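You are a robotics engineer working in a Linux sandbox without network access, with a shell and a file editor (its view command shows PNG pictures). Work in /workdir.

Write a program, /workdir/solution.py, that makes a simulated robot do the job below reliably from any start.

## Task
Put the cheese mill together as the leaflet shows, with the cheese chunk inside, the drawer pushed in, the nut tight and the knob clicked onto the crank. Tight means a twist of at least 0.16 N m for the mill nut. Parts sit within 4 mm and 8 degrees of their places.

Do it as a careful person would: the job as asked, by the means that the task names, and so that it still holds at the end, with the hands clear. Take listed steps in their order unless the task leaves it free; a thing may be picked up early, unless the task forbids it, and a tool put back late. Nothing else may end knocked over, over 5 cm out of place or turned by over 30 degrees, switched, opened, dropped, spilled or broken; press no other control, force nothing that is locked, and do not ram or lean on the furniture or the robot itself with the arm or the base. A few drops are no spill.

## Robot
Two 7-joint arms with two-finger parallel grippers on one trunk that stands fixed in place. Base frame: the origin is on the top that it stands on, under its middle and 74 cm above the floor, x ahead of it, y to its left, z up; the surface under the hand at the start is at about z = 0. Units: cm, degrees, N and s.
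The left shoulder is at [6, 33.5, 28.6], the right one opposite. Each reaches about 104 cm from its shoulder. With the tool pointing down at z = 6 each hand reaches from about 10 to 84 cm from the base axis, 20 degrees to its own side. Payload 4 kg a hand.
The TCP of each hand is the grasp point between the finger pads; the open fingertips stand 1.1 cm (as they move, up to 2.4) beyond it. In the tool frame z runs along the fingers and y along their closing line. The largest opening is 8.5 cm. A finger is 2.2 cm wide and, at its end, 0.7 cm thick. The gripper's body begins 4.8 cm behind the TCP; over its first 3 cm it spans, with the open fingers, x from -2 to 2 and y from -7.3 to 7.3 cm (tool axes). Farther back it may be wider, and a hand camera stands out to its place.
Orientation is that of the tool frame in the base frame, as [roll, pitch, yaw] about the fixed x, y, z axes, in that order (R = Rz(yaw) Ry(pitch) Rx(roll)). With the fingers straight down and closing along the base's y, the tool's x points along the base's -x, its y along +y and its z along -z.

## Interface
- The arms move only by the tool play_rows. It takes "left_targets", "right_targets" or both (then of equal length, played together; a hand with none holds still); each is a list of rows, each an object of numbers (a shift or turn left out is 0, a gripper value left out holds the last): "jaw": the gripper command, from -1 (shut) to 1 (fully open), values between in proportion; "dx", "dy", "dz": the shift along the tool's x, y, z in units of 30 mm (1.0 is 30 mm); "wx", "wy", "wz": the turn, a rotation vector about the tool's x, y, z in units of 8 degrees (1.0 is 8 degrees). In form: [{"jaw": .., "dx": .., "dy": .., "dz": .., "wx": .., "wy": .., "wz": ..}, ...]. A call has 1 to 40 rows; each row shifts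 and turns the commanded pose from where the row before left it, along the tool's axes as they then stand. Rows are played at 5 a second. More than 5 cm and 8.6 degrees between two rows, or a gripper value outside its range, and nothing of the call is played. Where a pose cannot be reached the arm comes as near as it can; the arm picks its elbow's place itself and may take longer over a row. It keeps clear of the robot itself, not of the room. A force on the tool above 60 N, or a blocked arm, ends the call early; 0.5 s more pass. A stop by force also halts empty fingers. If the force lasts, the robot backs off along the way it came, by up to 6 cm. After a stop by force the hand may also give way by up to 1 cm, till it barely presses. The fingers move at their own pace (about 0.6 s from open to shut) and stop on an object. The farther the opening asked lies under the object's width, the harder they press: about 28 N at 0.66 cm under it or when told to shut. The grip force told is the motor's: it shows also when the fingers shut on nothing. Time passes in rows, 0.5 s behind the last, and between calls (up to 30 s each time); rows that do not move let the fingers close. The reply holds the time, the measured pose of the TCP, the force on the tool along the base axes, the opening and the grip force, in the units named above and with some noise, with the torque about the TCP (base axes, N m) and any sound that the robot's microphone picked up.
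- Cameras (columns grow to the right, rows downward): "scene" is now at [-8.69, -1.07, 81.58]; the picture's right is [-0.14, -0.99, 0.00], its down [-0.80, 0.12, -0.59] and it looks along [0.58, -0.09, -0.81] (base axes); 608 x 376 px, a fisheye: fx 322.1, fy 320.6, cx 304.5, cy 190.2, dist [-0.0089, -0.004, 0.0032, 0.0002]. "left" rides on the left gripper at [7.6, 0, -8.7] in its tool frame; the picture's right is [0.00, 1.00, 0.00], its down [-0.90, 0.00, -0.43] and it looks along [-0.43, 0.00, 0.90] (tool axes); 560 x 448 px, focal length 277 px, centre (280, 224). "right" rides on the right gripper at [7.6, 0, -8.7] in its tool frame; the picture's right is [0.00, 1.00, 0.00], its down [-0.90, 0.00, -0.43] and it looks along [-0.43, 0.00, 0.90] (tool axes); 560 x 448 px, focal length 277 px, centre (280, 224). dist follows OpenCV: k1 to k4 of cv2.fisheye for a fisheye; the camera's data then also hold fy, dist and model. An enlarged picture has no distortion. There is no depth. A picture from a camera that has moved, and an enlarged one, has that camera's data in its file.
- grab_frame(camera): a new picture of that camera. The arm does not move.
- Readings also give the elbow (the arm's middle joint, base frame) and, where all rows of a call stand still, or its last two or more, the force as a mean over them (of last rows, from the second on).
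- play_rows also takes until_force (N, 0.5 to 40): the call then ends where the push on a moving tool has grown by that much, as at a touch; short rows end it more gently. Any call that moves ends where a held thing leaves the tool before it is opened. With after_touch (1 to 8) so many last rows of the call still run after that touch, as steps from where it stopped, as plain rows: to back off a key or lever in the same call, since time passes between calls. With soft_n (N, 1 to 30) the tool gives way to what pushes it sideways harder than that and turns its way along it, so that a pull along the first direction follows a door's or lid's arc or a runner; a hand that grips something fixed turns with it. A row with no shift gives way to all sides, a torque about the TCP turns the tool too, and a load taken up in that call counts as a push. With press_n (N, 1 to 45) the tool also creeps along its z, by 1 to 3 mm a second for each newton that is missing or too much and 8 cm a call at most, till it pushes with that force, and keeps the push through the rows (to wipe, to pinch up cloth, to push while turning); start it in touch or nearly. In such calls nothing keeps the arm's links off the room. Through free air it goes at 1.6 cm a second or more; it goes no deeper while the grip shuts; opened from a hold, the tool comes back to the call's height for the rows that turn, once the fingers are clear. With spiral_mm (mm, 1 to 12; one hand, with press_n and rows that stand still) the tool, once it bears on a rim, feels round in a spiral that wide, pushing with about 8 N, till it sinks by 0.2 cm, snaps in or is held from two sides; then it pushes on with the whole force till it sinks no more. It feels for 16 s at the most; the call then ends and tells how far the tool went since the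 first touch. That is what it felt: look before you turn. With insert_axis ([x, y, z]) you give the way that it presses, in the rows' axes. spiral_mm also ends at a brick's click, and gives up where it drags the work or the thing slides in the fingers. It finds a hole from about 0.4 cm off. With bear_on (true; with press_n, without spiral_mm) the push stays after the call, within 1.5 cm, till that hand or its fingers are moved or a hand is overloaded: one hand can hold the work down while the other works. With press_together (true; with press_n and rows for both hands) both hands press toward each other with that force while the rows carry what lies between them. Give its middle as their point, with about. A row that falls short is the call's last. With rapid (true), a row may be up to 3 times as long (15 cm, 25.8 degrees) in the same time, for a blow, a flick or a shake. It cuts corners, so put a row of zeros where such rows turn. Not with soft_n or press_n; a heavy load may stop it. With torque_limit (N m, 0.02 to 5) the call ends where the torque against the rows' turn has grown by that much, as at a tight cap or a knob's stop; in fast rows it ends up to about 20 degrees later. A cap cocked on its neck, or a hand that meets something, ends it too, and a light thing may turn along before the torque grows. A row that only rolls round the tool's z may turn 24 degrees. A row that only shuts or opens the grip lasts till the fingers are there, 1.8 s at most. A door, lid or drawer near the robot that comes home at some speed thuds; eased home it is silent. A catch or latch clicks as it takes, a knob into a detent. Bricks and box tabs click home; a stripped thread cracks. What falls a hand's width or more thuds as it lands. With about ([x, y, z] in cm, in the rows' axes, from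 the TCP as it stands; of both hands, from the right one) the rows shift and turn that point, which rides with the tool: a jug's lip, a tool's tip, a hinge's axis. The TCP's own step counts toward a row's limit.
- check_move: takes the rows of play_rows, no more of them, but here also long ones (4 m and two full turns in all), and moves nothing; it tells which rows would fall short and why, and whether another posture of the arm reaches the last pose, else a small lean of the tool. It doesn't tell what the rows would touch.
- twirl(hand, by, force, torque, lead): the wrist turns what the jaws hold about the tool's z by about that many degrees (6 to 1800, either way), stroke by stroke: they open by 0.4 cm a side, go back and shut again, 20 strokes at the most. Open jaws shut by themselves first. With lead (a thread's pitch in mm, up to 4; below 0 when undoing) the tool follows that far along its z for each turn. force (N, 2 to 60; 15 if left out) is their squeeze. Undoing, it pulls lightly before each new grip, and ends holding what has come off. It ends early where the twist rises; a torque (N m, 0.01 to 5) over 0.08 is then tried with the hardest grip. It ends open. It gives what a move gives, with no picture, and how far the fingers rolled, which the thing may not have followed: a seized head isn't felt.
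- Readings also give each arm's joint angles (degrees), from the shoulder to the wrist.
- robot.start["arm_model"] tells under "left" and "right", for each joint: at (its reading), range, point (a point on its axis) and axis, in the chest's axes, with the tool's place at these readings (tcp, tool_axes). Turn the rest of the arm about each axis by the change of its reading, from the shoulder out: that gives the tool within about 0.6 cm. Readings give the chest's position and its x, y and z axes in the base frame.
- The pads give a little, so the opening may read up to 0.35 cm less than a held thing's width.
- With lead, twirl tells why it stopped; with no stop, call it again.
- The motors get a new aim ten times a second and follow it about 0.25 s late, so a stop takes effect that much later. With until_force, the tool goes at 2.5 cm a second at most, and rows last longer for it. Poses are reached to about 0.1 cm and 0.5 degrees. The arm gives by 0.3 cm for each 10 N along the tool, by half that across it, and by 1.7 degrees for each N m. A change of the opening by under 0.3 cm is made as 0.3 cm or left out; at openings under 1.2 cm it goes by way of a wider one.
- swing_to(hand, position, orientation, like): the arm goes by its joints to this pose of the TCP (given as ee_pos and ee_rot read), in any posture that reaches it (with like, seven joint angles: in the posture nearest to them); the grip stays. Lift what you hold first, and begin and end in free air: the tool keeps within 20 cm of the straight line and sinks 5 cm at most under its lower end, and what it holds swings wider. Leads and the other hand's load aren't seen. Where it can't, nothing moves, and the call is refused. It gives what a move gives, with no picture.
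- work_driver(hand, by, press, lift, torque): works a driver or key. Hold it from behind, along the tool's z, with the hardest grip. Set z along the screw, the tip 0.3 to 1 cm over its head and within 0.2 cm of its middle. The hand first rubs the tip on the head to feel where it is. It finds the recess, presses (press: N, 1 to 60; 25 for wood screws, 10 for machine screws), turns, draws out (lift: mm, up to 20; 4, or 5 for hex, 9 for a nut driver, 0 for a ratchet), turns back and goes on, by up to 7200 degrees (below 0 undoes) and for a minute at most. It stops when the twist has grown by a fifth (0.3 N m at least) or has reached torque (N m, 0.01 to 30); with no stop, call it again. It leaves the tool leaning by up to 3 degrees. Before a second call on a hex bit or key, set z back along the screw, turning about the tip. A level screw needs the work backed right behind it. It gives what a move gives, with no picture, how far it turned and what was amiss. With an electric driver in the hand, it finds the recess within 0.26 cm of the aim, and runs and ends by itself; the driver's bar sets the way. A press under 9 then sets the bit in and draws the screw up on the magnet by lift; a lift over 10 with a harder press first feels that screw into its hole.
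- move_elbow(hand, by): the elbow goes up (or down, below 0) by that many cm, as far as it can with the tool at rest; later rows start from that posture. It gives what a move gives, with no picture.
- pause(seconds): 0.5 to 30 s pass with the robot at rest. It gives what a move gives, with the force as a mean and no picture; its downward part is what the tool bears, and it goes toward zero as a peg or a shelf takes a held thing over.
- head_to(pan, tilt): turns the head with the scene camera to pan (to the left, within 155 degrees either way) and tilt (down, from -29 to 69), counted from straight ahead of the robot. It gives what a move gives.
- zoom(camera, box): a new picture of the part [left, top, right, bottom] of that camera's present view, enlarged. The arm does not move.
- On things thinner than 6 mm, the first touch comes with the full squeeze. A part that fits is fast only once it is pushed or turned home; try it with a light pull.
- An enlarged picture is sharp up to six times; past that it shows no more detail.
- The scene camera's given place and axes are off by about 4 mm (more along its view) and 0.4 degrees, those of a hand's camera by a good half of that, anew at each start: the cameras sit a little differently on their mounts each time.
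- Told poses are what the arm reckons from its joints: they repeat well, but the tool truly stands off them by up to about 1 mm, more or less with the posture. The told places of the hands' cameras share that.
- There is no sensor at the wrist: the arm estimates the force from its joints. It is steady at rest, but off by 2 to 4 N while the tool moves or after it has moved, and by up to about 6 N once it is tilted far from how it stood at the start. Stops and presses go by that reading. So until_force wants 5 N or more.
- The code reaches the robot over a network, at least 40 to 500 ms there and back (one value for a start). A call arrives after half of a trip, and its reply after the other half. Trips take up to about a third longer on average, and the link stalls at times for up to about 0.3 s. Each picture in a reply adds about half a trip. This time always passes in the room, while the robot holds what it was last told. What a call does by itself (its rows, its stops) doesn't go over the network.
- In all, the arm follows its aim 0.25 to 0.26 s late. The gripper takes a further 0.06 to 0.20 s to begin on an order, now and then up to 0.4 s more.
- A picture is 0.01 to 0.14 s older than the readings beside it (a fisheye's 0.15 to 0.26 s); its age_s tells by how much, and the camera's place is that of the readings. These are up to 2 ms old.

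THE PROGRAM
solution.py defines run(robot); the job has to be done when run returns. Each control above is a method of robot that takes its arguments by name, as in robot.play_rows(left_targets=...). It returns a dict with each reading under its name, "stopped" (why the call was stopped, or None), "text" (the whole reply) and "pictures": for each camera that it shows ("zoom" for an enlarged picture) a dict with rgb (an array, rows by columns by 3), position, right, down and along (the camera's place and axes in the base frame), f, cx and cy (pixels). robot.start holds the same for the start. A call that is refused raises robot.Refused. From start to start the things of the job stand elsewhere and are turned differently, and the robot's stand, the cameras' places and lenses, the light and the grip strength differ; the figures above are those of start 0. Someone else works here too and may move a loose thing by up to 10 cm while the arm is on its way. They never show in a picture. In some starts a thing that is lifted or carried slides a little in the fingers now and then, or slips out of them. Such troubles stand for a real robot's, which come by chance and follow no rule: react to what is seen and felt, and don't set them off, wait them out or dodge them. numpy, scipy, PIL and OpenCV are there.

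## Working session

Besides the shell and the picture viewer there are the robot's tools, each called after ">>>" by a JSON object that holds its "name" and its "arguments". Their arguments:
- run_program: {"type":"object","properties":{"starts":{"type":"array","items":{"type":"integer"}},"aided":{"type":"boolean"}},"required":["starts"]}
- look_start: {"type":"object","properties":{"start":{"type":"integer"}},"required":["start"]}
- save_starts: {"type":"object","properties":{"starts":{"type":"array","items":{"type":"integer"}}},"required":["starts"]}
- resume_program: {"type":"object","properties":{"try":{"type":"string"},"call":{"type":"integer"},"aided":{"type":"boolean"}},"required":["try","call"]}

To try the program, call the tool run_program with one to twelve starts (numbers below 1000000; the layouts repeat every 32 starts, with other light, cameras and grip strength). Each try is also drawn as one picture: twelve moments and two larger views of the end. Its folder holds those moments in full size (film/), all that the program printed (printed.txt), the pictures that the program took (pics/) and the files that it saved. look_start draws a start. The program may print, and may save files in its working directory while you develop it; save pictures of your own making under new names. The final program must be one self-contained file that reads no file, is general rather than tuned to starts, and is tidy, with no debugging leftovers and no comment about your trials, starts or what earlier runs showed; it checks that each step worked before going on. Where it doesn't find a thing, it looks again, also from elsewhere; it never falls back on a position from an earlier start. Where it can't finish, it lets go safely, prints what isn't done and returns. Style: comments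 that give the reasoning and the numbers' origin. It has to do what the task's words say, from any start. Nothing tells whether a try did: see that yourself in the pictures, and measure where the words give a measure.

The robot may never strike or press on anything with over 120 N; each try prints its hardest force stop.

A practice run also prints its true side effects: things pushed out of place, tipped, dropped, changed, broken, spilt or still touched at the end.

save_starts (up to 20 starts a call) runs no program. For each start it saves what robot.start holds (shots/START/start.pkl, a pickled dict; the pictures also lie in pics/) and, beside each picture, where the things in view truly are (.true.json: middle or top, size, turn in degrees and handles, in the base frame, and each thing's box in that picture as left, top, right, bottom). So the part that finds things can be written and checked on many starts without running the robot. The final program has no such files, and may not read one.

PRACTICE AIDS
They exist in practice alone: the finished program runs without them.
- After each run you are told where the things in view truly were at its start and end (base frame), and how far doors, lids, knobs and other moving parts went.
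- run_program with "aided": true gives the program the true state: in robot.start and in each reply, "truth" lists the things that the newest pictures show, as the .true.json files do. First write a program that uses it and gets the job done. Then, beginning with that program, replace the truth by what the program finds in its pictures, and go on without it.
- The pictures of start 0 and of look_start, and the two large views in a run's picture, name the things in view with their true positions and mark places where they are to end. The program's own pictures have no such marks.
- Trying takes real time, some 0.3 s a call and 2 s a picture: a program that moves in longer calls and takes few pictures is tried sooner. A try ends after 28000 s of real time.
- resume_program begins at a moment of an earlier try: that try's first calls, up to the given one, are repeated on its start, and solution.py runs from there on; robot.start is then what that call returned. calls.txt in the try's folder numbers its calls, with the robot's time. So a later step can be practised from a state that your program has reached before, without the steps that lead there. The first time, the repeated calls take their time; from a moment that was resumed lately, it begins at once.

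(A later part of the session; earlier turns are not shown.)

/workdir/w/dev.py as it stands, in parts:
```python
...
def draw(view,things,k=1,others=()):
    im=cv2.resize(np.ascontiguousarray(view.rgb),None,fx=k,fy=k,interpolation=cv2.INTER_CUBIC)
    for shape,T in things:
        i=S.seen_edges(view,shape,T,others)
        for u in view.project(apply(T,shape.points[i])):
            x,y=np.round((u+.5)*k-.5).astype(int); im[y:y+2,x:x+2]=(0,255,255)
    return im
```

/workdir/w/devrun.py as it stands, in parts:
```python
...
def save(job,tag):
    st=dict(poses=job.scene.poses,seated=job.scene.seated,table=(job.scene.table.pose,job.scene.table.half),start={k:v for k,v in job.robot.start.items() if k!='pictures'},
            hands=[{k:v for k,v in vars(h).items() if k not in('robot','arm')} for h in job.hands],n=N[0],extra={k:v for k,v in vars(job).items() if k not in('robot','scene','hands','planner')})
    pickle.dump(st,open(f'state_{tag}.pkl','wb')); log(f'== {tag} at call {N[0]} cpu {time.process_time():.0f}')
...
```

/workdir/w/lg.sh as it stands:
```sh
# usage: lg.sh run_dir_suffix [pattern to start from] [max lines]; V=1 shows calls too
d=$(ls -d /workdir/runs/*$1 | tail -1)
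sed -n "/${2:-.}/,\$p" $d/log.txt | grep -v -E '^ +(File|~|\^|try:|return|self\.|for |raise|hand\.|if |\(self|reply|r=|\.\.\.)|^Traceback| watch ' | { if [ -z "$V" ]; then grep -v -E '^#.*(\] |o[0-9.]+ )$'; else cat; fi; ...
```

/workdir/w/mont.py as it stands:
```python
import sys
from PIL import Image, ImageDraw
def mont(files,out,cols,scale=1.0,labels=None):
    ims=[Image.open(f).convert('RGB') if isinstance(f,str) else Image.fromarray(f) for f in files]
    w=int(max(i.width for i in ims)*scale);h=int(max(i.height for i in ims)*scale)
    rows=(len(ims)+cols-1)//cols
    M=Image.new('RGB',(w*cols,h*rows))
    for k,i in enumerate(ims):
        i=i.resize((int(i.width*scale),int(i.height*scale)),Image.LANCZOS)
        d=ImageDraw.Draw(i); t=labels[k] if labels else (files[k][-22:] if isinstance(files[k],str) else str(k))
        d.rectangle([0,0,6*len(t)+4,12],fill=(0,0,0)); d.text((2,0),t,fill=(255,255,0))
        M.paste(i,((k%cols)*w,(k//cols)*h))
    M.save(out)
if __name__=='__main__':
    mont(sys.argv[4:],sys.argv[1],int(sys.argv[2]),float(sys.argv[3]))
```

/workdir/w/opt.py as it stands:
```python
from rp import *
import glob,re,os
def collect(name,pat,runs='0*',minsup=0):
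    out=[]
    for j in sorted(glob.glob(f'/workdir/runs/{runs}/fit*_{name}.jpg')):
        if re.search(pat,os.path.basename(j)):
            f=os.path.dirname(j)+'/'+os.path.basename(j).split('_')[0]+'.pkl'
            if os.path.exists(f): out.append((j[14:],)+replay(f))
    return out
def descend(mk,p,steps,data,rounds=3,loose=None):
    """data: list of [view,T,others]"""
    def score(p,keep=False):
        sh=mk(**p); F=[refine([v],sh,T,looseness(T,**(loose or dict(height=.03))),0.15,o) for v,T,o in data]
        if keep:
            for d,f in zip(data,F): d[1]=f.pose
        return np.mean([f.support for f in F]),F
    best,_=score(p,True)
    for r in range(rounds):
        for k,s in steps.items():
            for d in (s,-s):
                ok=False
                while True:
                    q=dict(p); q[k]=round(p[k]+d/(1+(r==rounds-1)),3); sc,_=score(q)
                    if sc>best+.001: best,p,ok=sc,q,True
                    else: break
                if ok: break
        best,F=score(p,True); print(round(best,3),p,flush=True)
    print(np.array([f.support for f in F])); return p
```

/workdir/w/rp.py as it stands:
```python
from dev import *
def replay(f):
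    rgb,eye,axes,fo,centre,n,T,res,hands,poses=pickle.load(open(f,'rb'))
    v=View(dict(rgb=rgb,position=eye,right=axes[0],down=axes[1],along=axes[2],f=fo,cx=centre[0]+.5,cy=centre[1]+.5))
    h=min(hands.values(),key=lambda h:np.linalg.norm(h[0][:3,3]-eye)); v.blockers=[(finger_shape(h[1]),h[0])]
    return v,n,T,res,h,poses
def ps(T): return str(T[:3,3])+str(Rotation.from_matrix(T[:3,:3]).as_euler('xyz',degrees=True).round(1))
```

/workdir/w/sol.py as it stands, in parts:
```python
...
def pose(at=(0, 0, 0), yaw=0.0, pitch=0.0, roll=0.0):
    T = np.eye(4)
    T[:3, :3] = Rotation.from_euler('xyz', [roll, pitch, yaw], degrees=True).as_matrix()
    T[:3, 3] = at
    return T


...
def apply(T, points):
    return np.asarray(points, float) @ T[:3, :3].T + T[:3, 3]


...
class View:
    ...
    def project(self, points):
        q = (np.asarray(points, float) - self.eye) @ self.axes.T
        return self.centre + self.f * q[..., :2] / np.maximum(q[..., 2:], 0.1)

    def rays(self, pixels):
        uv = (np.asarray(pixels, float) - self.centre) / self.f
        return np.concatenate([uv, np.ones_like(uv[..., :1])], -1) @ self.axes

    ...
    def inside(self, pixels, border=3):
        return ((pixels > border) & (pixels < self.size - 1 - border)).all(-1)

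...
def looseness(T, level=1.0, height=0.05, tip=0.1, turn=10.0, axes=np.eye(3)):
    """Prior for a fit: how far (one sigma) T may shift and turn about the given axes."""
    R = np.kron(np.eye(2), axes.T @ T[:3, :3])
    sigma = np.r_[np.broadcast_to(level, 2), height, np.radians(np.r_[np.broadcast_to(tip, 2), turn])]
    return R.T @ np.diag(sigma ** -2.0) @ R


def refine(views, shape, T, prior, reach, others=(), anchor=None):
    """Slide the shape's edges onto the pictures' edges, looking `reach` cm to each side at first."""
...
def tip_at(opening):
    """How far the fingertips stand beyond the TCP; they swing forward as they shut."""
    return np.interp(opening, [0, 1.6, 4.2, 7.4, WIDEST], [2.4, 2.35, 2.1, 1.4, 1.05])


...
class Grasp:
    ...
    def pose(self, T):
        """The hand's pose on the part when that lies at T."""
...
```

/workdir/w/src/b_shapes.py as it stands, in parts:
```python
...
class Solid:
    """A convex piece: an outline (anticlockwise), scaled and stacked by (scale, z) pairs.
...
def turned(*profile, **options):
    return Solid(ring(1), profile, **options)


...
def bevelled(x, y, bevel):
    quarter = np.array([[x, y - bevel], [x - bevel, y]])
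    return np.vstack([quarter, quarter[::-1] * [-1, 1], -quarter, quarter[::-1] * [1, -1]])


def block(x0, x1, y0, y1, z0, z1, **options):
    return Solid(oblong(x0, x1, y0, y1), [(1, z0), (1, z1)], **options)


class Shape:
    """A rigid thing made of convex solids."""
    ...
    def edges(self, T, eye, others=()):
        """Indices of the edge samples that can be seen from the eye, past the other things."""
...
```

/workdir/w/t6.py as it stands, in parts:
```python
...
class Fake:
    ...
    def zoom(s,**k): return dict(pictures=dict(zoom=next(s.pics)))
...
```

```bash
cd /workdir; W=420 sh w/lg.sh 020_start19 '== crank' 70; cat runs/020_start19/printed.txt
```

```text
== crank at call 214 cpu 0
> fit crank
> take crank left w2.85 tilt 0 slant 0 seat True
   fit3 inspect crank sup 0.72 seen 1.00 [39.39 4.51 -0.02] [0 0 112.8] moved [0.01 0.01 -0.01] 0.1deg err[0.02 -0.06 0.03]
   fit4 inspect crank sup 0.76 seen 0.68 [39.39 4.48 -0.01] [0.0 0 112.6] moved [0 -0.03 0.01] 0.2deg err[0.03 -0.09 0.04]
> insert left
   fit5 see_seat spindle sup 1.00 seen 0.67 [50.04 -2.96 0.01] [0.0 -0.1 90.3] moved [0.01 0.03 0.01] 0.0deg
   fit6 see_load crank sup 0.94 seen 0.42 [50.22 -3.08 18.93] [1.4 1.0 179.0] moved [0.16 -0.08 0.18] 2.4deg err[0.22 -0.10 0.12]
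#234 t417 l 6r {'until_force': 7} [49.97 -3.00 18.48] [-179.0 1.8 -28.9] F[-0 -0 2] o2.72 stopped in row 4 (left hand): the force on the tool changed by as much as was asked; the commanded pose now lies on the row's line, as far along as the tool got
#235 t421 l 5r {'press_n': 8, 'spiral_mm': 3, 'insert_axis': [0.0314107590781283, 0.017443794728233923, 0.999354330675369]} [50.09 -3.00 17.52] [-179.5 1.4 -29.0] F[-4 -1 1] o2.72 the left tool went since the first touch: [0.11, -0.01, -0.94] | stopped in row 5 (left hand): it sank and bears again, or is held from two sides; the commanded pose is now the measured one
crank left [ 0.16 -0.04  0.26]
   fit7 see_load crank sup 0.93 seen 0.38 [50.28 -3.05 15.21] [0.5 0.2 -180.0] moved [0.06 -0.01 0] 0.1deg err[0.29 -0.14 0.15]
   fit8 see_seat spindle sup 0.99 seen 0.67 [50.04 -2.97 0.01] [0.0 -0.1 90.3] moved [0.01 0.02 0.01] 0.0deg
   fit9 see_load crank sup 0.91 seen 0.42 [50.03 -3.02 18.73] [0.6 0.3 179.9] moved [-0.06 0.03 0] 0.2deg err[0.24 -0.11 0.16]
crank left [ 0.06 -0.03  0.22]
   fit10 check crank sup 0.92 seen 0.46 [49.91 -2.95 14.87] [1.4 -0.6 -179.3] moved [-0.13 0.05 -0.08] 1.7deg err[0.03 -0.07 -0.04]
check crank 0.92 0.46 [-0.13  0.05 -0.08] 1.7
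== nut at call 248 cpu 2
> fit nut
> take nut left w2.66 tilt 0 slant 0 seat True
   fit12 inspect nut sup 0.88 seen 1.00 [51.39 -15.53 0] [0.0 0 0.4] moved [0 -0.01 0] 0.3deg err[0.09 -0.03 0]
   fit13 inspect nut sup 0.71 seen 1.00 [51.41 -15.52 0.01] [0.0 0 -2.4] moved [0.02 0 0.01] 2.8deg err[0.11 -0.02 0.01]
> insert left
   fit14 see_seat spindle sup 0.94 seen 0.65 [50.04 -2.97 0] [0.0 -0.1 90.3] moved [0.00 0.02 0.01] 0.0deg
   fit15 see_load nut sup 0.76 seen 0.92 [50.02 -2.83 18.57] [0.1 0.2 0.3] moved [-0.07 0.10 -0.15] 0.1deg err[0.02 -0.03 -0.13]
nut left [0.01 0.01 1.13]
> screw left
#272 t530 l twirl {'by': 1800, 'force': 15, 'torque': 0.25, 'lead': 1.25} [49.92 -2.96 19.49] [179.7 -0.2 135.3] F[-0 -1 1] o4.2 fingers rolled: 900.0 | strokes: 6
t: 530.0
left_ee_pos: [49.92, -2.96, 19.49]
left_ee_rot: [179.7, -0.2, 135.3]
left_contact_force: [-0.3, -1.4, 0.7]
left_mean force: [-0.21, -1.47, 0.64]
left_torque: [0.48, -0.01, -0.1]
left_opening: 4.2
left_grasp_force: 0.0
left_joint angles: [17.6, 48.5, -47.7, 67.7, 34.8, 77.9, 162.6]
left_elbow: [35.99, 24.31, 56.81]
right_ee_pos: [37.22, -26.32, 68.7]
right_ee_rot: [172.3, -54.4, 12.3]
right_contact_force: [-1.8, -0.9, 1.0]
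right_mean force: [-1.78, -0.91, 1.03]
right_torque: [-0.18, 0.35, 0.03]
right_opening: 8.52
right_grasp_force: 0.0
right_joint angles: [-3.9, -25.0, -10.8, 75.0, -0.2, 75.0, 0.1]
right_elbow: [-11.9, -32.3, 66.67]
chest position: [-0.01, -0.01, 28.58]
chest axes: [[1.0, 0.0, 0], [0.0, 1.0, 0], [0.0, 0.0, 1.0]]
head pan, tilt: [0.1, 57.9]
fingers rolled: 900.0
strokes: 6
#273 t602 l twirl {'by': 1800, 'force': 15, 'torque': 0.25, 'lead': 1.25} [50.00 -3.00 19.25] [-179.8 0.3 135.4] F[-2 -1 1] o4.17 fingers rolled: 900.0 | strokes: 6
t: 601.7
left_ee_pos: [50.0, -3.0, 19.25]
left_ee_rot: [-179.8, 0.3, 135.4]
left_contact_force: [-1.5, -1.2, 1.1]
left_mean force: [-1.49, -1.16, 1.06]
left_torque: [0.25, -0.21, -0.06]
left_opening: 4.17
left_grasp_force: 0.1
left_joint angles: [16.6, 48.9, -49.0, 68.4, 35.6, 77.2, 162.0]
left_elbow: [36.29, 24.71, 56.62]
right_ee_pos: [37.22, -26.32, 68.7]
right_ee_rot: [172.3, -54.4, 12.3]
right_contact_force: [-1.7, -0.9, 1.2]
right_mean force: [-1.68, -0.87, 1.13]
right_torque: [-0.2, 0.39, 0.01]
right_opening: 8.52
right_grasp_force: 0.1
```

View /workdir/runs/020_start19/film.png

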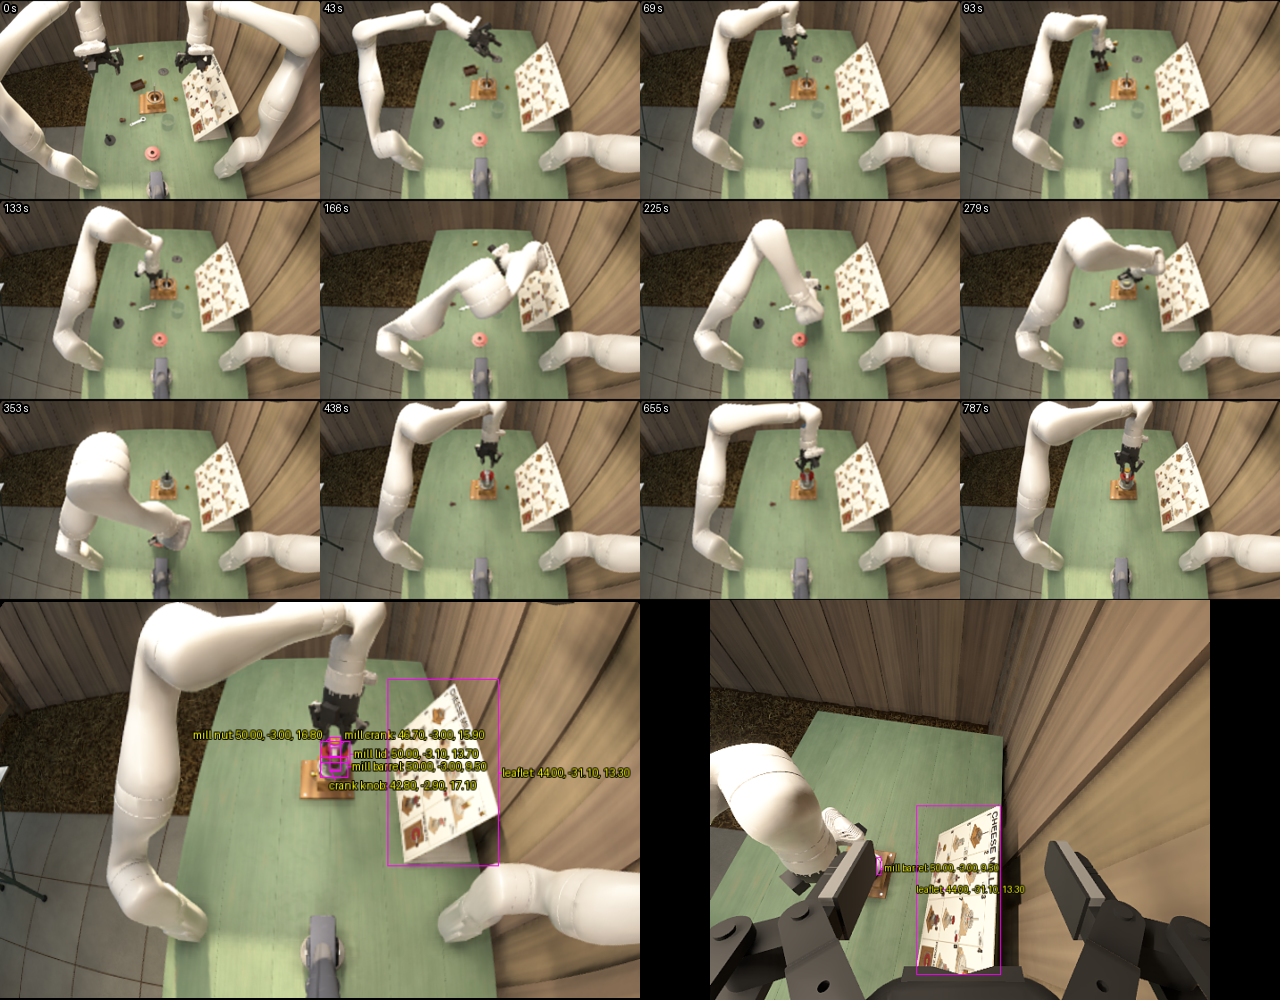

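```bash
cd /workdir; V=1 W=380 sh w/lg.sh 020_start19 '> screw' 300 | grep -v -E '^(t:|left_|right_|chest|head pan|fingers rolled|strokes)' | cut -c1-330 | head -70
```

```text
> screw left
#272 t530 l twirl {'by': 1800, 'force': 15, 'torque': 0.25, 'lead': 1.25} [49.92 -2.96 19.49] [179.7 -0.2 135.3] F[-0 -1 1] o4.2 fingers rolled: 900.0 | strokes: 6
#273 t602 l twirl {'by': 1800, 'force': 15, 'torque': 0.25, 'lead': 1.25} [50.00 -3.00 19.25] [-179.8 0.3 135.4] F[-2 -1 1] o4.17 fingers rolled: 900.0 | strokes: 6
#274 t655 l twirl {'by': 1800, 'force': 15, 'torque': 0.25, 'lead': 1.25} [50.01 -2.97 19.06] [-179.9 -0.5 -156.1] F[0 -1 1] o4.17 fingers rolled: 502.0 | strokes: 5 | stopped: the twist at the wrist rose to the torque asked for
stopped: the twist at the wrist rose to the torque asked for
#275 t656 l jaw-0.07  [50.01 -2.97 19.05] [-179.9 -0.5 -156.1] F[0 -1 1] o3.88 
#276 t658 l 5r  [50.03 -3.04 21.61] [-179.9 -0.5 -156.1] F[-2 -1 0] o3.88 
#277 t664 l 23r  [50.13 -3.12 24.49] [-179.8 -0.1 -44.5] F[-1 -2 0] o3.88 
   fit16 check nut sup 0.93 seen 0.97 [50.02 -3.00 16.03] [0.6 0.2 88.6] moved [-0.02 0.01 0.08] 1.8deg err[0.02 0 -0.07]
check nut 0.93 0.97 [-0.02  0.01  0.08] 1.8
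== knob at call 278 cpu 4
> fit knob
> take knob left w2.5 tilt 60 slant 0 seat False
#279 t666 l jaw-0.11  [50.13 -3.12 24.53] [-179.8 -0.2 -44.6] F[-2 -1 1] o3.88 
#280 t671 l swing_to  [50.54 35.88 12.00] [159.8 -7.5 -45.8] F[-0 -1 1] o3.88 q[-36 46 -36 89 8 64 49] 
#281 t674 l swing_to  [39.51 17.77 16.39] [179.7 -60.0 -91.1] F[-1 -2 2] o3.88 q[-61 66 -70 122 -1 33 98] 
   fit18 inspect knob sup 0.74 seen 1.00 [39.40 14.32 1.47] [-180.0 85.0 -91.5] moved [0 -0.04 0] 0.0deg err[0.05 -0.14 0.03]
#284 t676 l 1r  [39.52 17.66 16.26] [179.6 -60.0 -91.0] F[-1 -3 3] o3.88 
#285 t678 l 6r  [39.48 17.60 5.53] [179.5 -60.2 -90.9] F[-2 -2 2] o3.88 
   fit19 inspect knob sup 0.64 seen 1.00 [39.44 14.44 1.50] [-180.0 85.0 -91.4] moved [0.04 0.12 0.03] 0.1deg err[0.08 -0.01 0.06]
#287 t680 l 1r  [39.53 17.89 5.03] [179.5 -60.1 -90.9] F[-2 -4 3] o3.88 
#288 t682 l 7r {'until_force': 9} [39.54 17.75 2.30] [179.5 -60.1 -90.9] F[-2 -2 3] o3.88 
#289 t683 l 1r  [39.55 17.80 2.34] [179.6 -60.0 -91.0] F[-1 -3 3] o3.88 
#290 t684 l jaw-1.00  [39.55 17.80 2.34] [179.6 -60.0 -90.9] F[-1 -3 3] o2.48 
#291 t686 l 4r  [39.47 17.82 5.67] [179.6 -60.0 -91.0] F[-2 -1 2] o2.48 
#292 t688 l 6r  [39.52 17.90 16.35] [179.6 -60.0 -91.0] F[-3 -3 2] o2.48 
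> set_down left 
#293 t692 l swing_to  [37.65 16.60 13.12] [134.2 -0.7 -31.3] F[-1 -2 1] o2.48 q[-37 53 -53 108 -3 54 24] 
#294 t697 l swing_to  [37.98 15.32 17.29] [-179.8 34.8 30.3] F[-1 -2 1] o2.48 q[-13 41 -38 94 -3 74 -52] 
   fit20 see_load knob sup 0.81 seen 0.85 [37.02 14.76 14.07] [0.0 -7.4 -150.0] moved [0.01 0 0.06] 7.6deg err[0.20 0.16 0.01]
#296 t700 l 7r  [37.63 15.01 4.85] [-179.8 27.3 30.4] F[-2 -2 0] o2.48 
   fit21 see_load knob sup 0.85 seen 0.85 [37.02 14.65 1.52] [0 0.4 -150.5] moved [-0.02 -0.01 0] 0.6deg err[0.22 0.14 0.07]
#298 t703 l 7r {'until_force': 7} [37.67 15.16 3.53] [-179.8 27.3 30.9] F[-1 -2 3] o2.48 
#299 t704 l 3r  [37.72 15.16 3.49] [-179.5 27.8 31.1] F[0 -1 7] o2.48 
#300 t706 l jaw-0.11  [37.71 15.18 3.48] [-179.5 27.8 31.1] F[-2 -3 2] o3.76 
#301 t708 l 5r  [37.52 15.12 6.15] [-179.5 27.8 31.1] F[0 -1 2] o3.76 
#302 t710 l 6r  [37.69 15.05 17.37] [-179.7 27.7 31.1] F[-2 -2 1] o3.76 
> take knob left w2.5 tilt 0 slant 0 seat True
#303 t712 l jaw-0.11  [37.69 15.05 17.32] [-179.6 27.8 31.1] F[-2 -2 1] o3.76 
#304 t715 l swing_to  [36.99 14.77 17.59] [-180.0 -0.1 -15.1] F[-1 -2 0] o3.76 q[33 16 4 114 -1 50 -14] 
   fit23 inspect knob sup 0.61 seen 1.00 [36.99 14.81 0.02] [0 0 -141.1] moved [-0.08 0.02 0] 171.1deg err[-0.01 0.01 -0.03]
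#307 t717 l 2r  [37.03 14.80 17.59] [179.9 -0.1 -6.2] F[-1 -1 3] o3.76 
#308 t719 l 6r  [37.04 14.77 6.64] [180.0 0 -6.3] F[-1 -1 1] o3.76 
   fit24 inspect knob sup 0.93 seen 1.00 [37.15 14.76 0.06] [0.0 0 -135.0] moved [0.16 -0.04 0.04] 6.1deg err[0.15 -0.04 0.01]
#310 t721 l 2r  [37.01 14.82 6.08] [-180.0 0 0.1] F[-2 -0 -0] o3.76 
#311 t723 l 7r {'until_force': 9} [37.20 14.73 3.65] [179.9 0 0.0] F[0 -2 2] o3.76 
#312 t724 l 1r  [37.21 14.73 3.67] [179.9 -0.1 0] F[0 -2 2] o3.76 
#313 t725 l 1r  [37.13 14.72 3.66] [179.9 -0.1 0] F[1 -0 1] o3.76 
#314 t726 l jaw-1.00  [37.12 14.73 3.66] [179.9 -0.1 0] F[1 0 1] o2.48 
#315 t728 l 4r  [37.17 14.81 6.74] [179.9 -0.1 0] F[-2 -1 2] o2.48 
#316 t730 l 6r  [37.16 14.80 17.57] [179.9 -0.1 0] F[2 -2 0] o2.48 
> insert left
#317 t732 l swing_to  [40.41 -1.61 22.96] [-179.8 0 -29.5] F[-2 -0 1] o2.48 q[47 28 4 84 -2 68 -14] 
#318 t733 l 1r  [40.41 -1.60 22.95] [-179.9 0 -30.0] F[-2 0 2] o2.48 
   fit25 see_seat crank sup 0.93 seen 0.47 [49.95 -2.92 14.94] [-0.1 0 -179.7] moved [-0.10 0.07 -0.02] 0.0deg
#320 t735 l 2r  [42.77 -2.88 22.30] [-179.9 0 -29.9] F[-0 0 2] o2.48 
   fit26 see_load knob sup 0.98 seen 0.77 [42.85 -2.93 18.71] [-0.1 0.3 -165.0] moved [0.06 -0.05 0.01] 0.3deg err[0.14 -0.03 0.06]
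#322 t737 l 4r {'until_force': 7} [42.71 -2.91 20.79] [179.9 0.4 -29.4] F[-0 -3 1] o2.48 
#323 t738 l 1r  [42.72 -2.91 20.71] [179.9 0.4 -29.4] F[0 -2 1] o2.48 
#324 t751 l 5r {'press_n': 45, 'spiral_mm': 3, 'insert_axis': [0.006981260297961552, -0.0017452858334771914, 0.9999741076557991]} [42.96 -3.07 17.90] [179.2 1.0 -29.7] F[-2 0 4] o2.45 the left tool went since the first touch: [0.16, -0.08, -1.28] | heard: snap | stopped in row 5 (left hand): it sank and bears again, or is held f
knob left [ 0.23 -0.17 -1.23]
   fit27 see_load knob sup 0.25 seen 0.68 [40.96 -2.01 12.59] [-19.0 -18.8 -161.9] moved [-2.00 1.12 -1.72] 25.6deg err[-1.14 0.66 -2.92]
#326 t753 l 4r  [43.12 -3.06 18.96] [179.0 1.2 -29.6] F[4 -3 -11] o2.45 
#327 t754 l 3r  [40.16 -1.60 23.75] [179.6 0.3 -29.7] F[2 -0 2] o2.45 heard: pop
   fit28 see_seat crank sup 0.90 seen 0.47 [49.98 -2.96 14.94] [-0.1 0 178.8] moved [-0.07 0.02 -0.02] 1.5deg
#329 t756 l 2r  [42.87 -2.80 22.26] [179.6 0.2 -30.8] F[1 -1 2] o2.45 
   fit29 see_load knob sup 0.97 seen 0.79 [43.79 -3.44 18.52] [7.7 5.6 -165.6] moved [0.87 -0.57 -0.15] 9.5deg err[0.10 -0.08 0.05]
#331 t758 l 4r {'until_force': 7} [42.35 -2.60 21.08] [-178.8 9.6 -31.1] F[0 -2 2] o2.45 
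#332 t759 l 1r  [42.34 -2.60 21.03] [-178.8 9.6 -31.1] F[0 -2 2] o2.45 
#333 t760 l 1r  [42.34 -2.60 21.04] [-178.8 9.6 -31.1] F[0 -2 2] o2.45 
```

```bash
cd /workdir; V=1 W=460 sh w/lg.sh 020_start19 '#333' 300 | head -24;  python3 w/mont.py /tmp/m.png 3 0.7 runs/020_start19/fit006_see_load_crank.jpg runs/020_start19/fit016_check_nut.jpg runs/020_start19/fit015_see_load_nut.jpg runs/020_start19/fit019_inspect_knob.jpg runs/020_start19/fit027_see_load_knob.jpg runs/020_start19/fit0*_check_knob.jpg; grep -i -E 'nut|twist|moving' runs/020_start19/printed.txt; ls runs/020_start19
```

```text
#333 t760 l 1r  [42.34 -2.60 21.04] [-178.8 9.6 -31.1] F[0 -2 2] o2.45 
#334 t761 l 1r  [42.46 -2.50 20.94] [-178.8 9.6 -31.1] F[0 -2 2] o2.45 
#335 t762 l 1r  [42.33 -2.62 21.03] [-178.8 9.6 -31.1] F[-0 -2 2] o2.45 
#336 t763 l 1r  [42.34 -2.61 21.02] [-178.8 9.6 -31.1] F[-0 -2 1] o2.45 
#337 t764 l 1r  [42.44 -2.54 20.98] [-178.8 9.6 -31.1] F[1 -3 1] o2.45 
#338 t782 l 5r {'press_n': 45, 'spiral_mm': 3, 'insert_axis': [0.16676874671610226, 0.02064914301165622, 0.9857797918458387]} [42.42 -2.68 19.37] [-178.8 9.1 -30.9] F[1 -3 7] o2.45 the left tool went since the first touch: [-0.05, -0.11, -0.07]
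knob left [ 0.03 -0.1  -0.04]
#339 t784 l jaw-0.11  [42.41 -2.67 19.34] [-178.8 9.1 -30.9] F[-2 -2 1] o3.81 
#340 t786 l 5r  [42.24 -2.53 21.55] [-179.0 9.3 -30.9] F[-2 -2 1] o3.81 
#341 t787 l 2r  [42.35 -2.53 25.40] [-179.0 9.2 -30.9] F[0 -1 1] o3.81 
   fit30 check knob sup 0.98 seen 1.00 [42.99 -2.95 15.65] [-3.4 0.3 89.6] moved [0.10 0.07 0.09] 3.5deg err[0.10 -0.04 0.09]
check knob 0.98 1.0 [0.1  0.07 0.09] 3.5
== end at call 342 cpu 9
calls.txt
film
film.png
fit003.pkl
fit003_inspect_crank.jpg
fit004.pkl
fit004_inspect_crank.jpg
fit005.pkl
fit005_see_seat_spindle.jpg
fit006.pkl
fit006_see_load_crank.jpg
fit007.pkl
fit007_see_load_crank.jpg
fit008.pkl
fit008_see_seat_spindle.jpg
fit009.pkl
fit009_see_load_crank.jpg
fit010.pkl
fit010_check_crank.jpg
fit012.pkl
fit012_inspect_nut.jpg
fit013.pkl
fit013_inspect_nut.jpg
fit014.pkl
fit014_see_seat_spindle.jpg
fit015.pkl
fit015_see_load_nut.jpg
fit016.pkl
fit016_check_nut.jpg
fit018.pkl
fit018_inspect_knob.jpg
fit019.pkl
fit019_inspect_knob.jpg
fit020.pkl
fit020_see_load_knob.jpg
fit021.pkl
fit021_see_load_knob.jpg
fit023.pkl
fit023_inspect_knob.jpg
fit024.pkl
fit024_inspect_knob.jpg
fit025.pkl
fit025_see_seat_crank.jpg
fit026.pkl
fit026_see_load_knob.jpg
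fit027.pkl
fit027_see_load_knob.jpg
fit028.pkl
fit028_see_seat_crank.jpg
fit029.pkl
fit029_see_load_knob.jpg
fit030.pkl
fit030_check_knob.jpg
log.txt
pics
printed.txt
solution.py
state_crank.pkl
state_end.pkl
state_knob.pkl
state_nut.pkl
```

View /tmp/m.png

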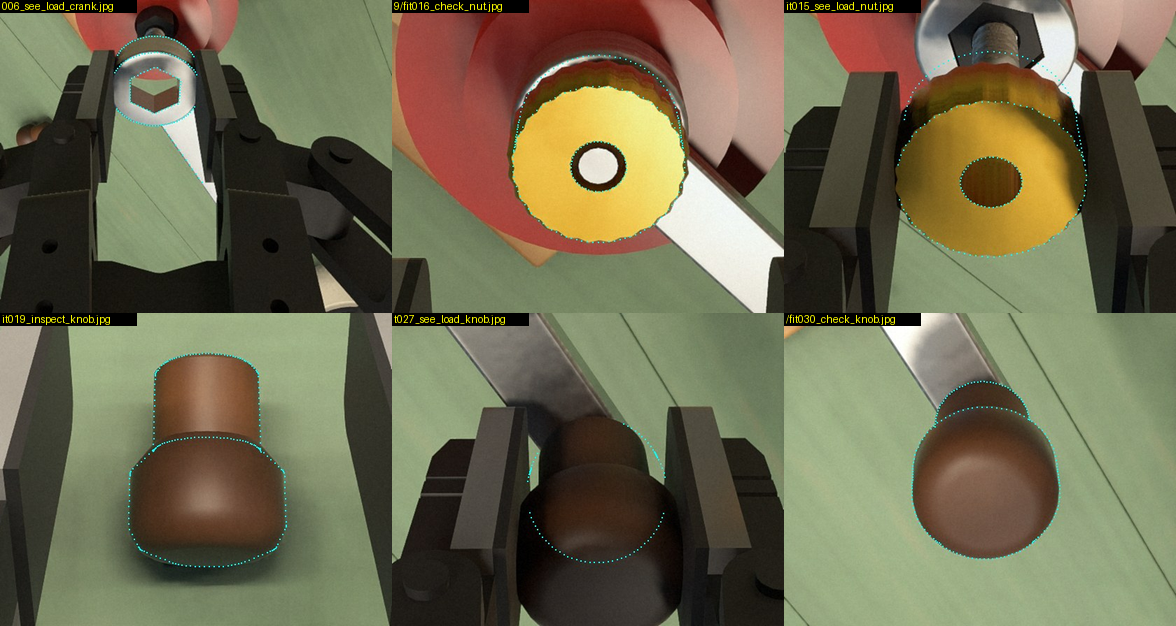

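```bash
cd /workdir
sed -n '270,277p' runs/020_start19/calls.txt | cut -c1-200
cat > solution.py <<'E'
import numpy as np, json
def run(robot):
    def show(tag,r):
        extra=[l for l in r['text'].split('\n') if l.startswith(('heard','stopped','fingers'))]
        print(tag,r['left_ee_rot'][2],r['left_torque'],r['left_opening'],r['left_grasp_force'],extra)
    r=robot.zoom(camera='left',box=[200,200,360,328])
    print([t for t in r['truth'] if 'nut' in t['name']])
    print([k for k in robot.start if k not in('pictures',)])
    show('rest',robot.pause(seconds=1))
    show('shut',robot.play_rows(left_targets=[{'jaw':-1}]))
    for k in range(4): show('on',robot.play_rows(left_targets=[{'wz':0.125},{},{}]))
    for k in range(14): show('back',robot.play_rows(left_targets=[{'wz':-0.25},{},{}]))
    for tq in (0.25,0.35,0.5,0.8,1.2):
        show(f'twirl{tq}',robot.twirl(hand='left',by=200,force=15,torque=tq,lead=1.25))
        r=robot.zoom(camera='left',box=[200,200,360,328])
        print([(t['centre'],t['yaw']) for t in r['truth'] if 'nut' in t['name'] or 'mill crank' in t['name']])
E
```

```text
270 465.9 s play_rows
271 467.6 s play_rows
272 530.0 s twirl
273 601.7 s twirl
274 654.7 s twirl
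275 656.2 s play_rows
276 657.9 s play_rows
277 663.5 s play_rows
```

>>> {"name": "resume_program", "arguments": {"try": "020_start19", "call": 274, "aided": true}}

```text
start 19: the program ran to its end; ended at 764 s after 31 calls; force stops 0; side effects: none; picture: runs/021_start19/film.png
truly, at the start (base frame, cm): mill drawer middle [64.6, 6.1, 1.7], turned 21.0 degrees; grating disc middle [76.3, -10.9, 0.8], turned 95.0 degrees; cheese chunk middle [91.8, 4.5, 1.7], turned -163.0 degrees; mill barrel middle [34.4, -8.6, 3.5], turned 41.0 degrees; press plate middle [27.9, 23.0, 3.3], turned -40.0 degrees; mill lid middle [18.8, 0.8, 1.3], turned 60.0 degrees; mill crank middle [38.1, 7.6, 0.9], turned 113.0 degrees; crank knob middle [39.4, 16.0, 1.3], turned 88.0 degrees; mill nut middle [51.3, -15.5, 0.7], turned -117.0 degrees; leaflet middle [44.0, -31.1, 13.3], turned 179.0 degrees
truly, at the end (base frame, cm): mill drawer middle [50.1, -1.5, 2.7], turned -180.0 degrees; mill barrel middle [50.0, -3.0, 9.5], turned 40.0 degrees; press plate middle [49.9, -3.0, 12.7], turned -120.0 degrees; mill lid middle [49.9, -3.0, 13.7], turned 45.0 degrees; mill crank middle [46.6, -2.9, 15.9], turned 180.0 degrees; crank knob middle [39.4, 16.0, 1.3], turned 88.0 degrees; mill nut middle [50.0, -3.0, 16.8], turned 66.0 degrees; leaflet middle [44.0, -31.1, 13.3], turned 179.0 degrees
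[{'name': 'mill nut', 'centre': [50.0, -3.0, 16.8], 'size': [2.9, 2.9, 1.4], 'yaw': 69.0, 'tilt': 0, 'foot_top_z': [16.1, 17.5]}]
['stopped', 'text', 't', 'left_ee_pos', 'left_ee_rot', 'left_contact_force', 'left_mean force', 'left_torque', 'left_opening', 'left_grasp_force', 'left_joint angles', 'left_elbow', 'right_ee_pos', 'right_ee_rot', 'right_contact_force', 'right_mean force', 'right_torque', 'right_opening', 'right_grasp_force', 'right_joint angles', 'right_elbow', 'chest position', 'chest axes', 'head pan, tilt', 'fingers rolled', 'strokes', 'truth', 'arm_model']
rest -156.1 [0.34, 0.13, -0.12] 4.17 0.0 []
shut -156.1 [0.38, 0.16, -0.13] 2.75 42.0 []
on -156.6 [0.37, 0.13, 0.17] 2.75 41.9 []
on -157.6 [0.14, 0.26, 0.12] 2.75 41.9 []
on -158.7 [0.4, 0.24, 0.13] 2.75 42.2 []
on -159.6 [0.25, 0.05, 0.12] 2.75 41.4 []
back -158.6 [0.13, -0.14, -0.47] 2.75 41.1 []
back -156.7 [0.23, 0.13, -0.36] 2.75 42.1 []
back -154.9 [0.28, 0.39, -0.33] 2.75 41.5 []
back -152.5 [0.34, 0.21, -0.42] 2.75 41.9 []
back -150.7 [0.33, -0.03, -0.39] 2.75 41.2 []
back -148.7 [0.46, 0.11, -0.3] 2.75 42.0 []
back -146.7 [0.36, 0.28, -0.3] 2.75 41.6 []
back -144.6 [0.29, 0.13, -0.35] 2.75 41.8 []
back -142.5 [0.45, 0.19, -0.3] 2.75 41.7 []
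back -140.6 [0.19, 0.05, -0.28] 2.75 41.9 []
back -138.2 [0.43, -0.06, -0.22] 2.75 41.6 []
back -136.2 [0.35, 0.19, -0.23] 2.75 41.3 []
back -134.2 [0.15, 0.04, -0.14] 2.75 41.8 []
back -132.3 [0.23, 0.04, -0.04] 2.75 41.7 []
twirl0.25 -153.7 [0.23, -0.01, -0.02] 4.17 0.0 ['fingers rolled: 11.0', 'stopped: the twist at the wrist rose to the torque asked for']
[([46.6, -2.9, 15.9], 180.0), ([50.0, -3.0, 16.8], 70.0)]
twirl0.35 -161.5 [0.39, -0.07, 0.09] 4.2 0.1 ['fingers rolled: 1.0', 'stopped: the twist at the wrist rose to the torque asked for']
[([46.6, -2.9, 15.9], 180.0), ([50.0, -3.0, 16.8], 66.0)]
twirl0.5 -164.6 [0.19, -0.15, 0.05] 4.2 0.0 ['fingers rolled: 1.0', 'stopped: the twist at the wrist rose to the torque asked for']
[([46.6, -2.9, 15.9], 180.0), ([50.0, -3.0, 16.8], 66.0)]
twirl0.8 176.6 [0.37, 0.21, 0.06] 4.2 0.0 ['fingers rolled: 200.0']
[([46.6, -2.9, 15.9], 180.0), ([50.0, -3.0, 16.8], 66.0)]
twirl1.2 157.5 [0.42, 0.11, -0.06] 4.23 0.1 ['fingers rolled: 200.0']
[([46.6, -2.9, 15.9], 180.0), ([50.0, -3.0, 16.8], 66.0)]
```

```bash
cd /workdir
cd w; cat > t21.py <<'E'
from opt import *
out=[]
for n in ('drawer','cheese'):
  for j,v,_,T,res,h,poses in collect(n,'see_load','01[6-9]*'):
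    fs=v.blockers[0]
    im=draw(v,[(SHAPES[n],res)],1); 
    i=fs[0].edges(fs[1],v.eye)
    for u in v.project(apply(fs[1],fs[0].points[i])):
        if v.inside(u): x,y=u.astype(int); im[y:y+2,x:x+2]=(255,0,255)
    f=f'/tmp/l_{j.replace("/","_")}'; Image.fromarray(im).save(f); out.append(f); print(j,h[1],ps(inv(h[0])@T))
mont(out[:12],'/tmp/m.png',4,0.6) if 0 else None
print(' '.join(out))
E
python3 t21.py > /tmp/o.txt; cat /tmp/o.txt | head -n -1; python3 mont.py /tmp/m.png 4 0.6 $(tail -1 /tmp/o.txt | cut -d' ' -f1-12)
```

```text
019_start1/fit020_see_load_drawer.jpg 5.8 [-0.6   0.    3.05][-179.9   19.9 -179.8]
019_start19/fit022_see_load_drawer.jpg 5.8 [-0.19 -0.    3.26][180.    0.    0.1]
019_start2/fit014_see_load_drawer.jpg 5.8 [-0.6  -0.    3.17][179.9  19.8 179.8]
019_start2/fit015_see_load_drawer.jpg 5.8 [-0.59 -0.05  3.14][-180.    19.8 -179.9]
019_start7/fit014_see_load_drawer.jpg 5.8 [-0.16 -0.01  3.19][-179.9   -0.     0.2]
019_start19/fit035_see_load_cheese.jpg 4.08 [-2.34 -0.    2.55][179.7  60.1 179.7]
019_start7/fit029_see_load_cheese.jpg 4.04 [-0.91 -0.01  3.67][179.7  19.9 179.7]
```

View /tmp/m.png

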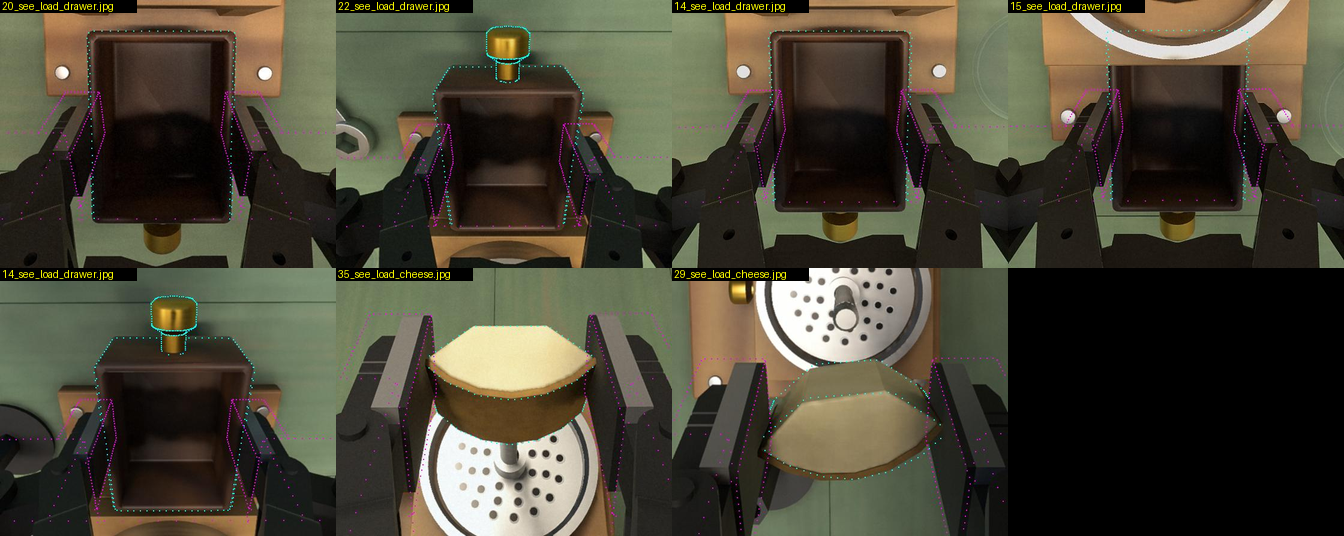

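```bash
cd /workdir/w; cat > t22.py <<'E'
from opt import *
j,v,_,T,res,h,poses=collect('drawer','see_load','019_start1')[0]
for uv in [(162/0.6,243/0.6),(125/.6,234/.6)]:
    d=inv(h[0])[:3,:3]@v.rays(np.array(uv)); e=apply(inv(h[0]),v.eye)
    for x in (1.9,3.75): print(x,e+d*(x-e[0])/d[0])
def fs(o):
    y, z = o / 2, tip_at(o)
    finger = [block(-1.18, 1.18, y - 0.08, y + 1.4, z - 3.8, z + 0.08), block(-2, 2, y, y + 3.2, -8, z - 3.6)]
    other = [block(*np.c_[s.low, s.high].ravel(), at=pose(yaw=180)) for s in finger]
    return Shape(*finger, *other, block(-2.05, 2.05, -5, 5, -9, -5.4))
def mk(x,y,b,s,e,h,kz,kr,k0,k1,nr):
    return Shape(Solid(bevelled(x, y, b), [(s, 0), (1, e), (1, h-e), (s, h)]),
                    turned((nr, 3.9), (nr, k0-.3), at=pose((0, 0, kz), pitch=90)),
                    turned((nr, k0-.3), (kr, k0), (kr, k1-.15), (kr-.15, k1), at=pose((0, 0, kz), pitch=90)))
D=collect('drawer','inspect','01[6-9]*')
data=[]
for _,v,n,T,res,h,poses in D:
    f=refine([v],SHAPES['drawer'],res,looseness(res),.15)
    if f.support>.5: v.blockers=[(fs(h[1]),h[0])]; data.append([v,res,[]])
print(len(data))
descend(mk,dict(x=3.93,y=2.9,b=.14,s=.96,e=.14,h=3.36,kz=1.66,kr=.87,k0=5.,k1=5.97,nr=.49),dict(x=.03,y=.03,b=.05,s=.015,e=.05,h=.04,kz=.03,kr=.02,k0=.05,k1=.03,nr=.02),data[:14])
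E
time python3 t22.py
```

```text
1.9 [ 1.9   0.14 -4.98]
3.75 [ 3.75  0.18 -6.04]
1.9 [ 1.9  -0.62 -4.81]
3.75 [ 3.75 -0.32 -5.92]
33
0.771 {'x': 3.93, 'y': 2.87, 'b': 0.19, 's': 0.96, 'e': 0.14, 'h': 3.36, 'kz': 1.72, 'kr': 0.87, 'k0': 5.0, 'k1': 5.97, 'nr': 0.49}
0.776 {'x': 3.93, 'y': 2.87, 'b': 0.19, 's': 0.96, 'e': 0.14, 'h': 3.36, 'kz': 1.75, 'kr': 0.87, 'k0': 5.0, 'k1': 5.97, 'nr': 0.49}
0.78 {'x': 3.93, 'y': 2.87, 'b': 0.215, 's': 0.96, 'e': 0.14, 'h': 3.36, 'kz': 1.75, 'kr': 0.87, 'k0': 5.0, 'k1': 5.97, 'nr': 0.49}
[0.83 0.76 0.84 0.63 0.86 0.74 0.93 0.76 0.67 0.92 0.71 0.89 0.64 0.72]
real	0m18.206s
user	0m17.836s
sys	0m0.500s
```

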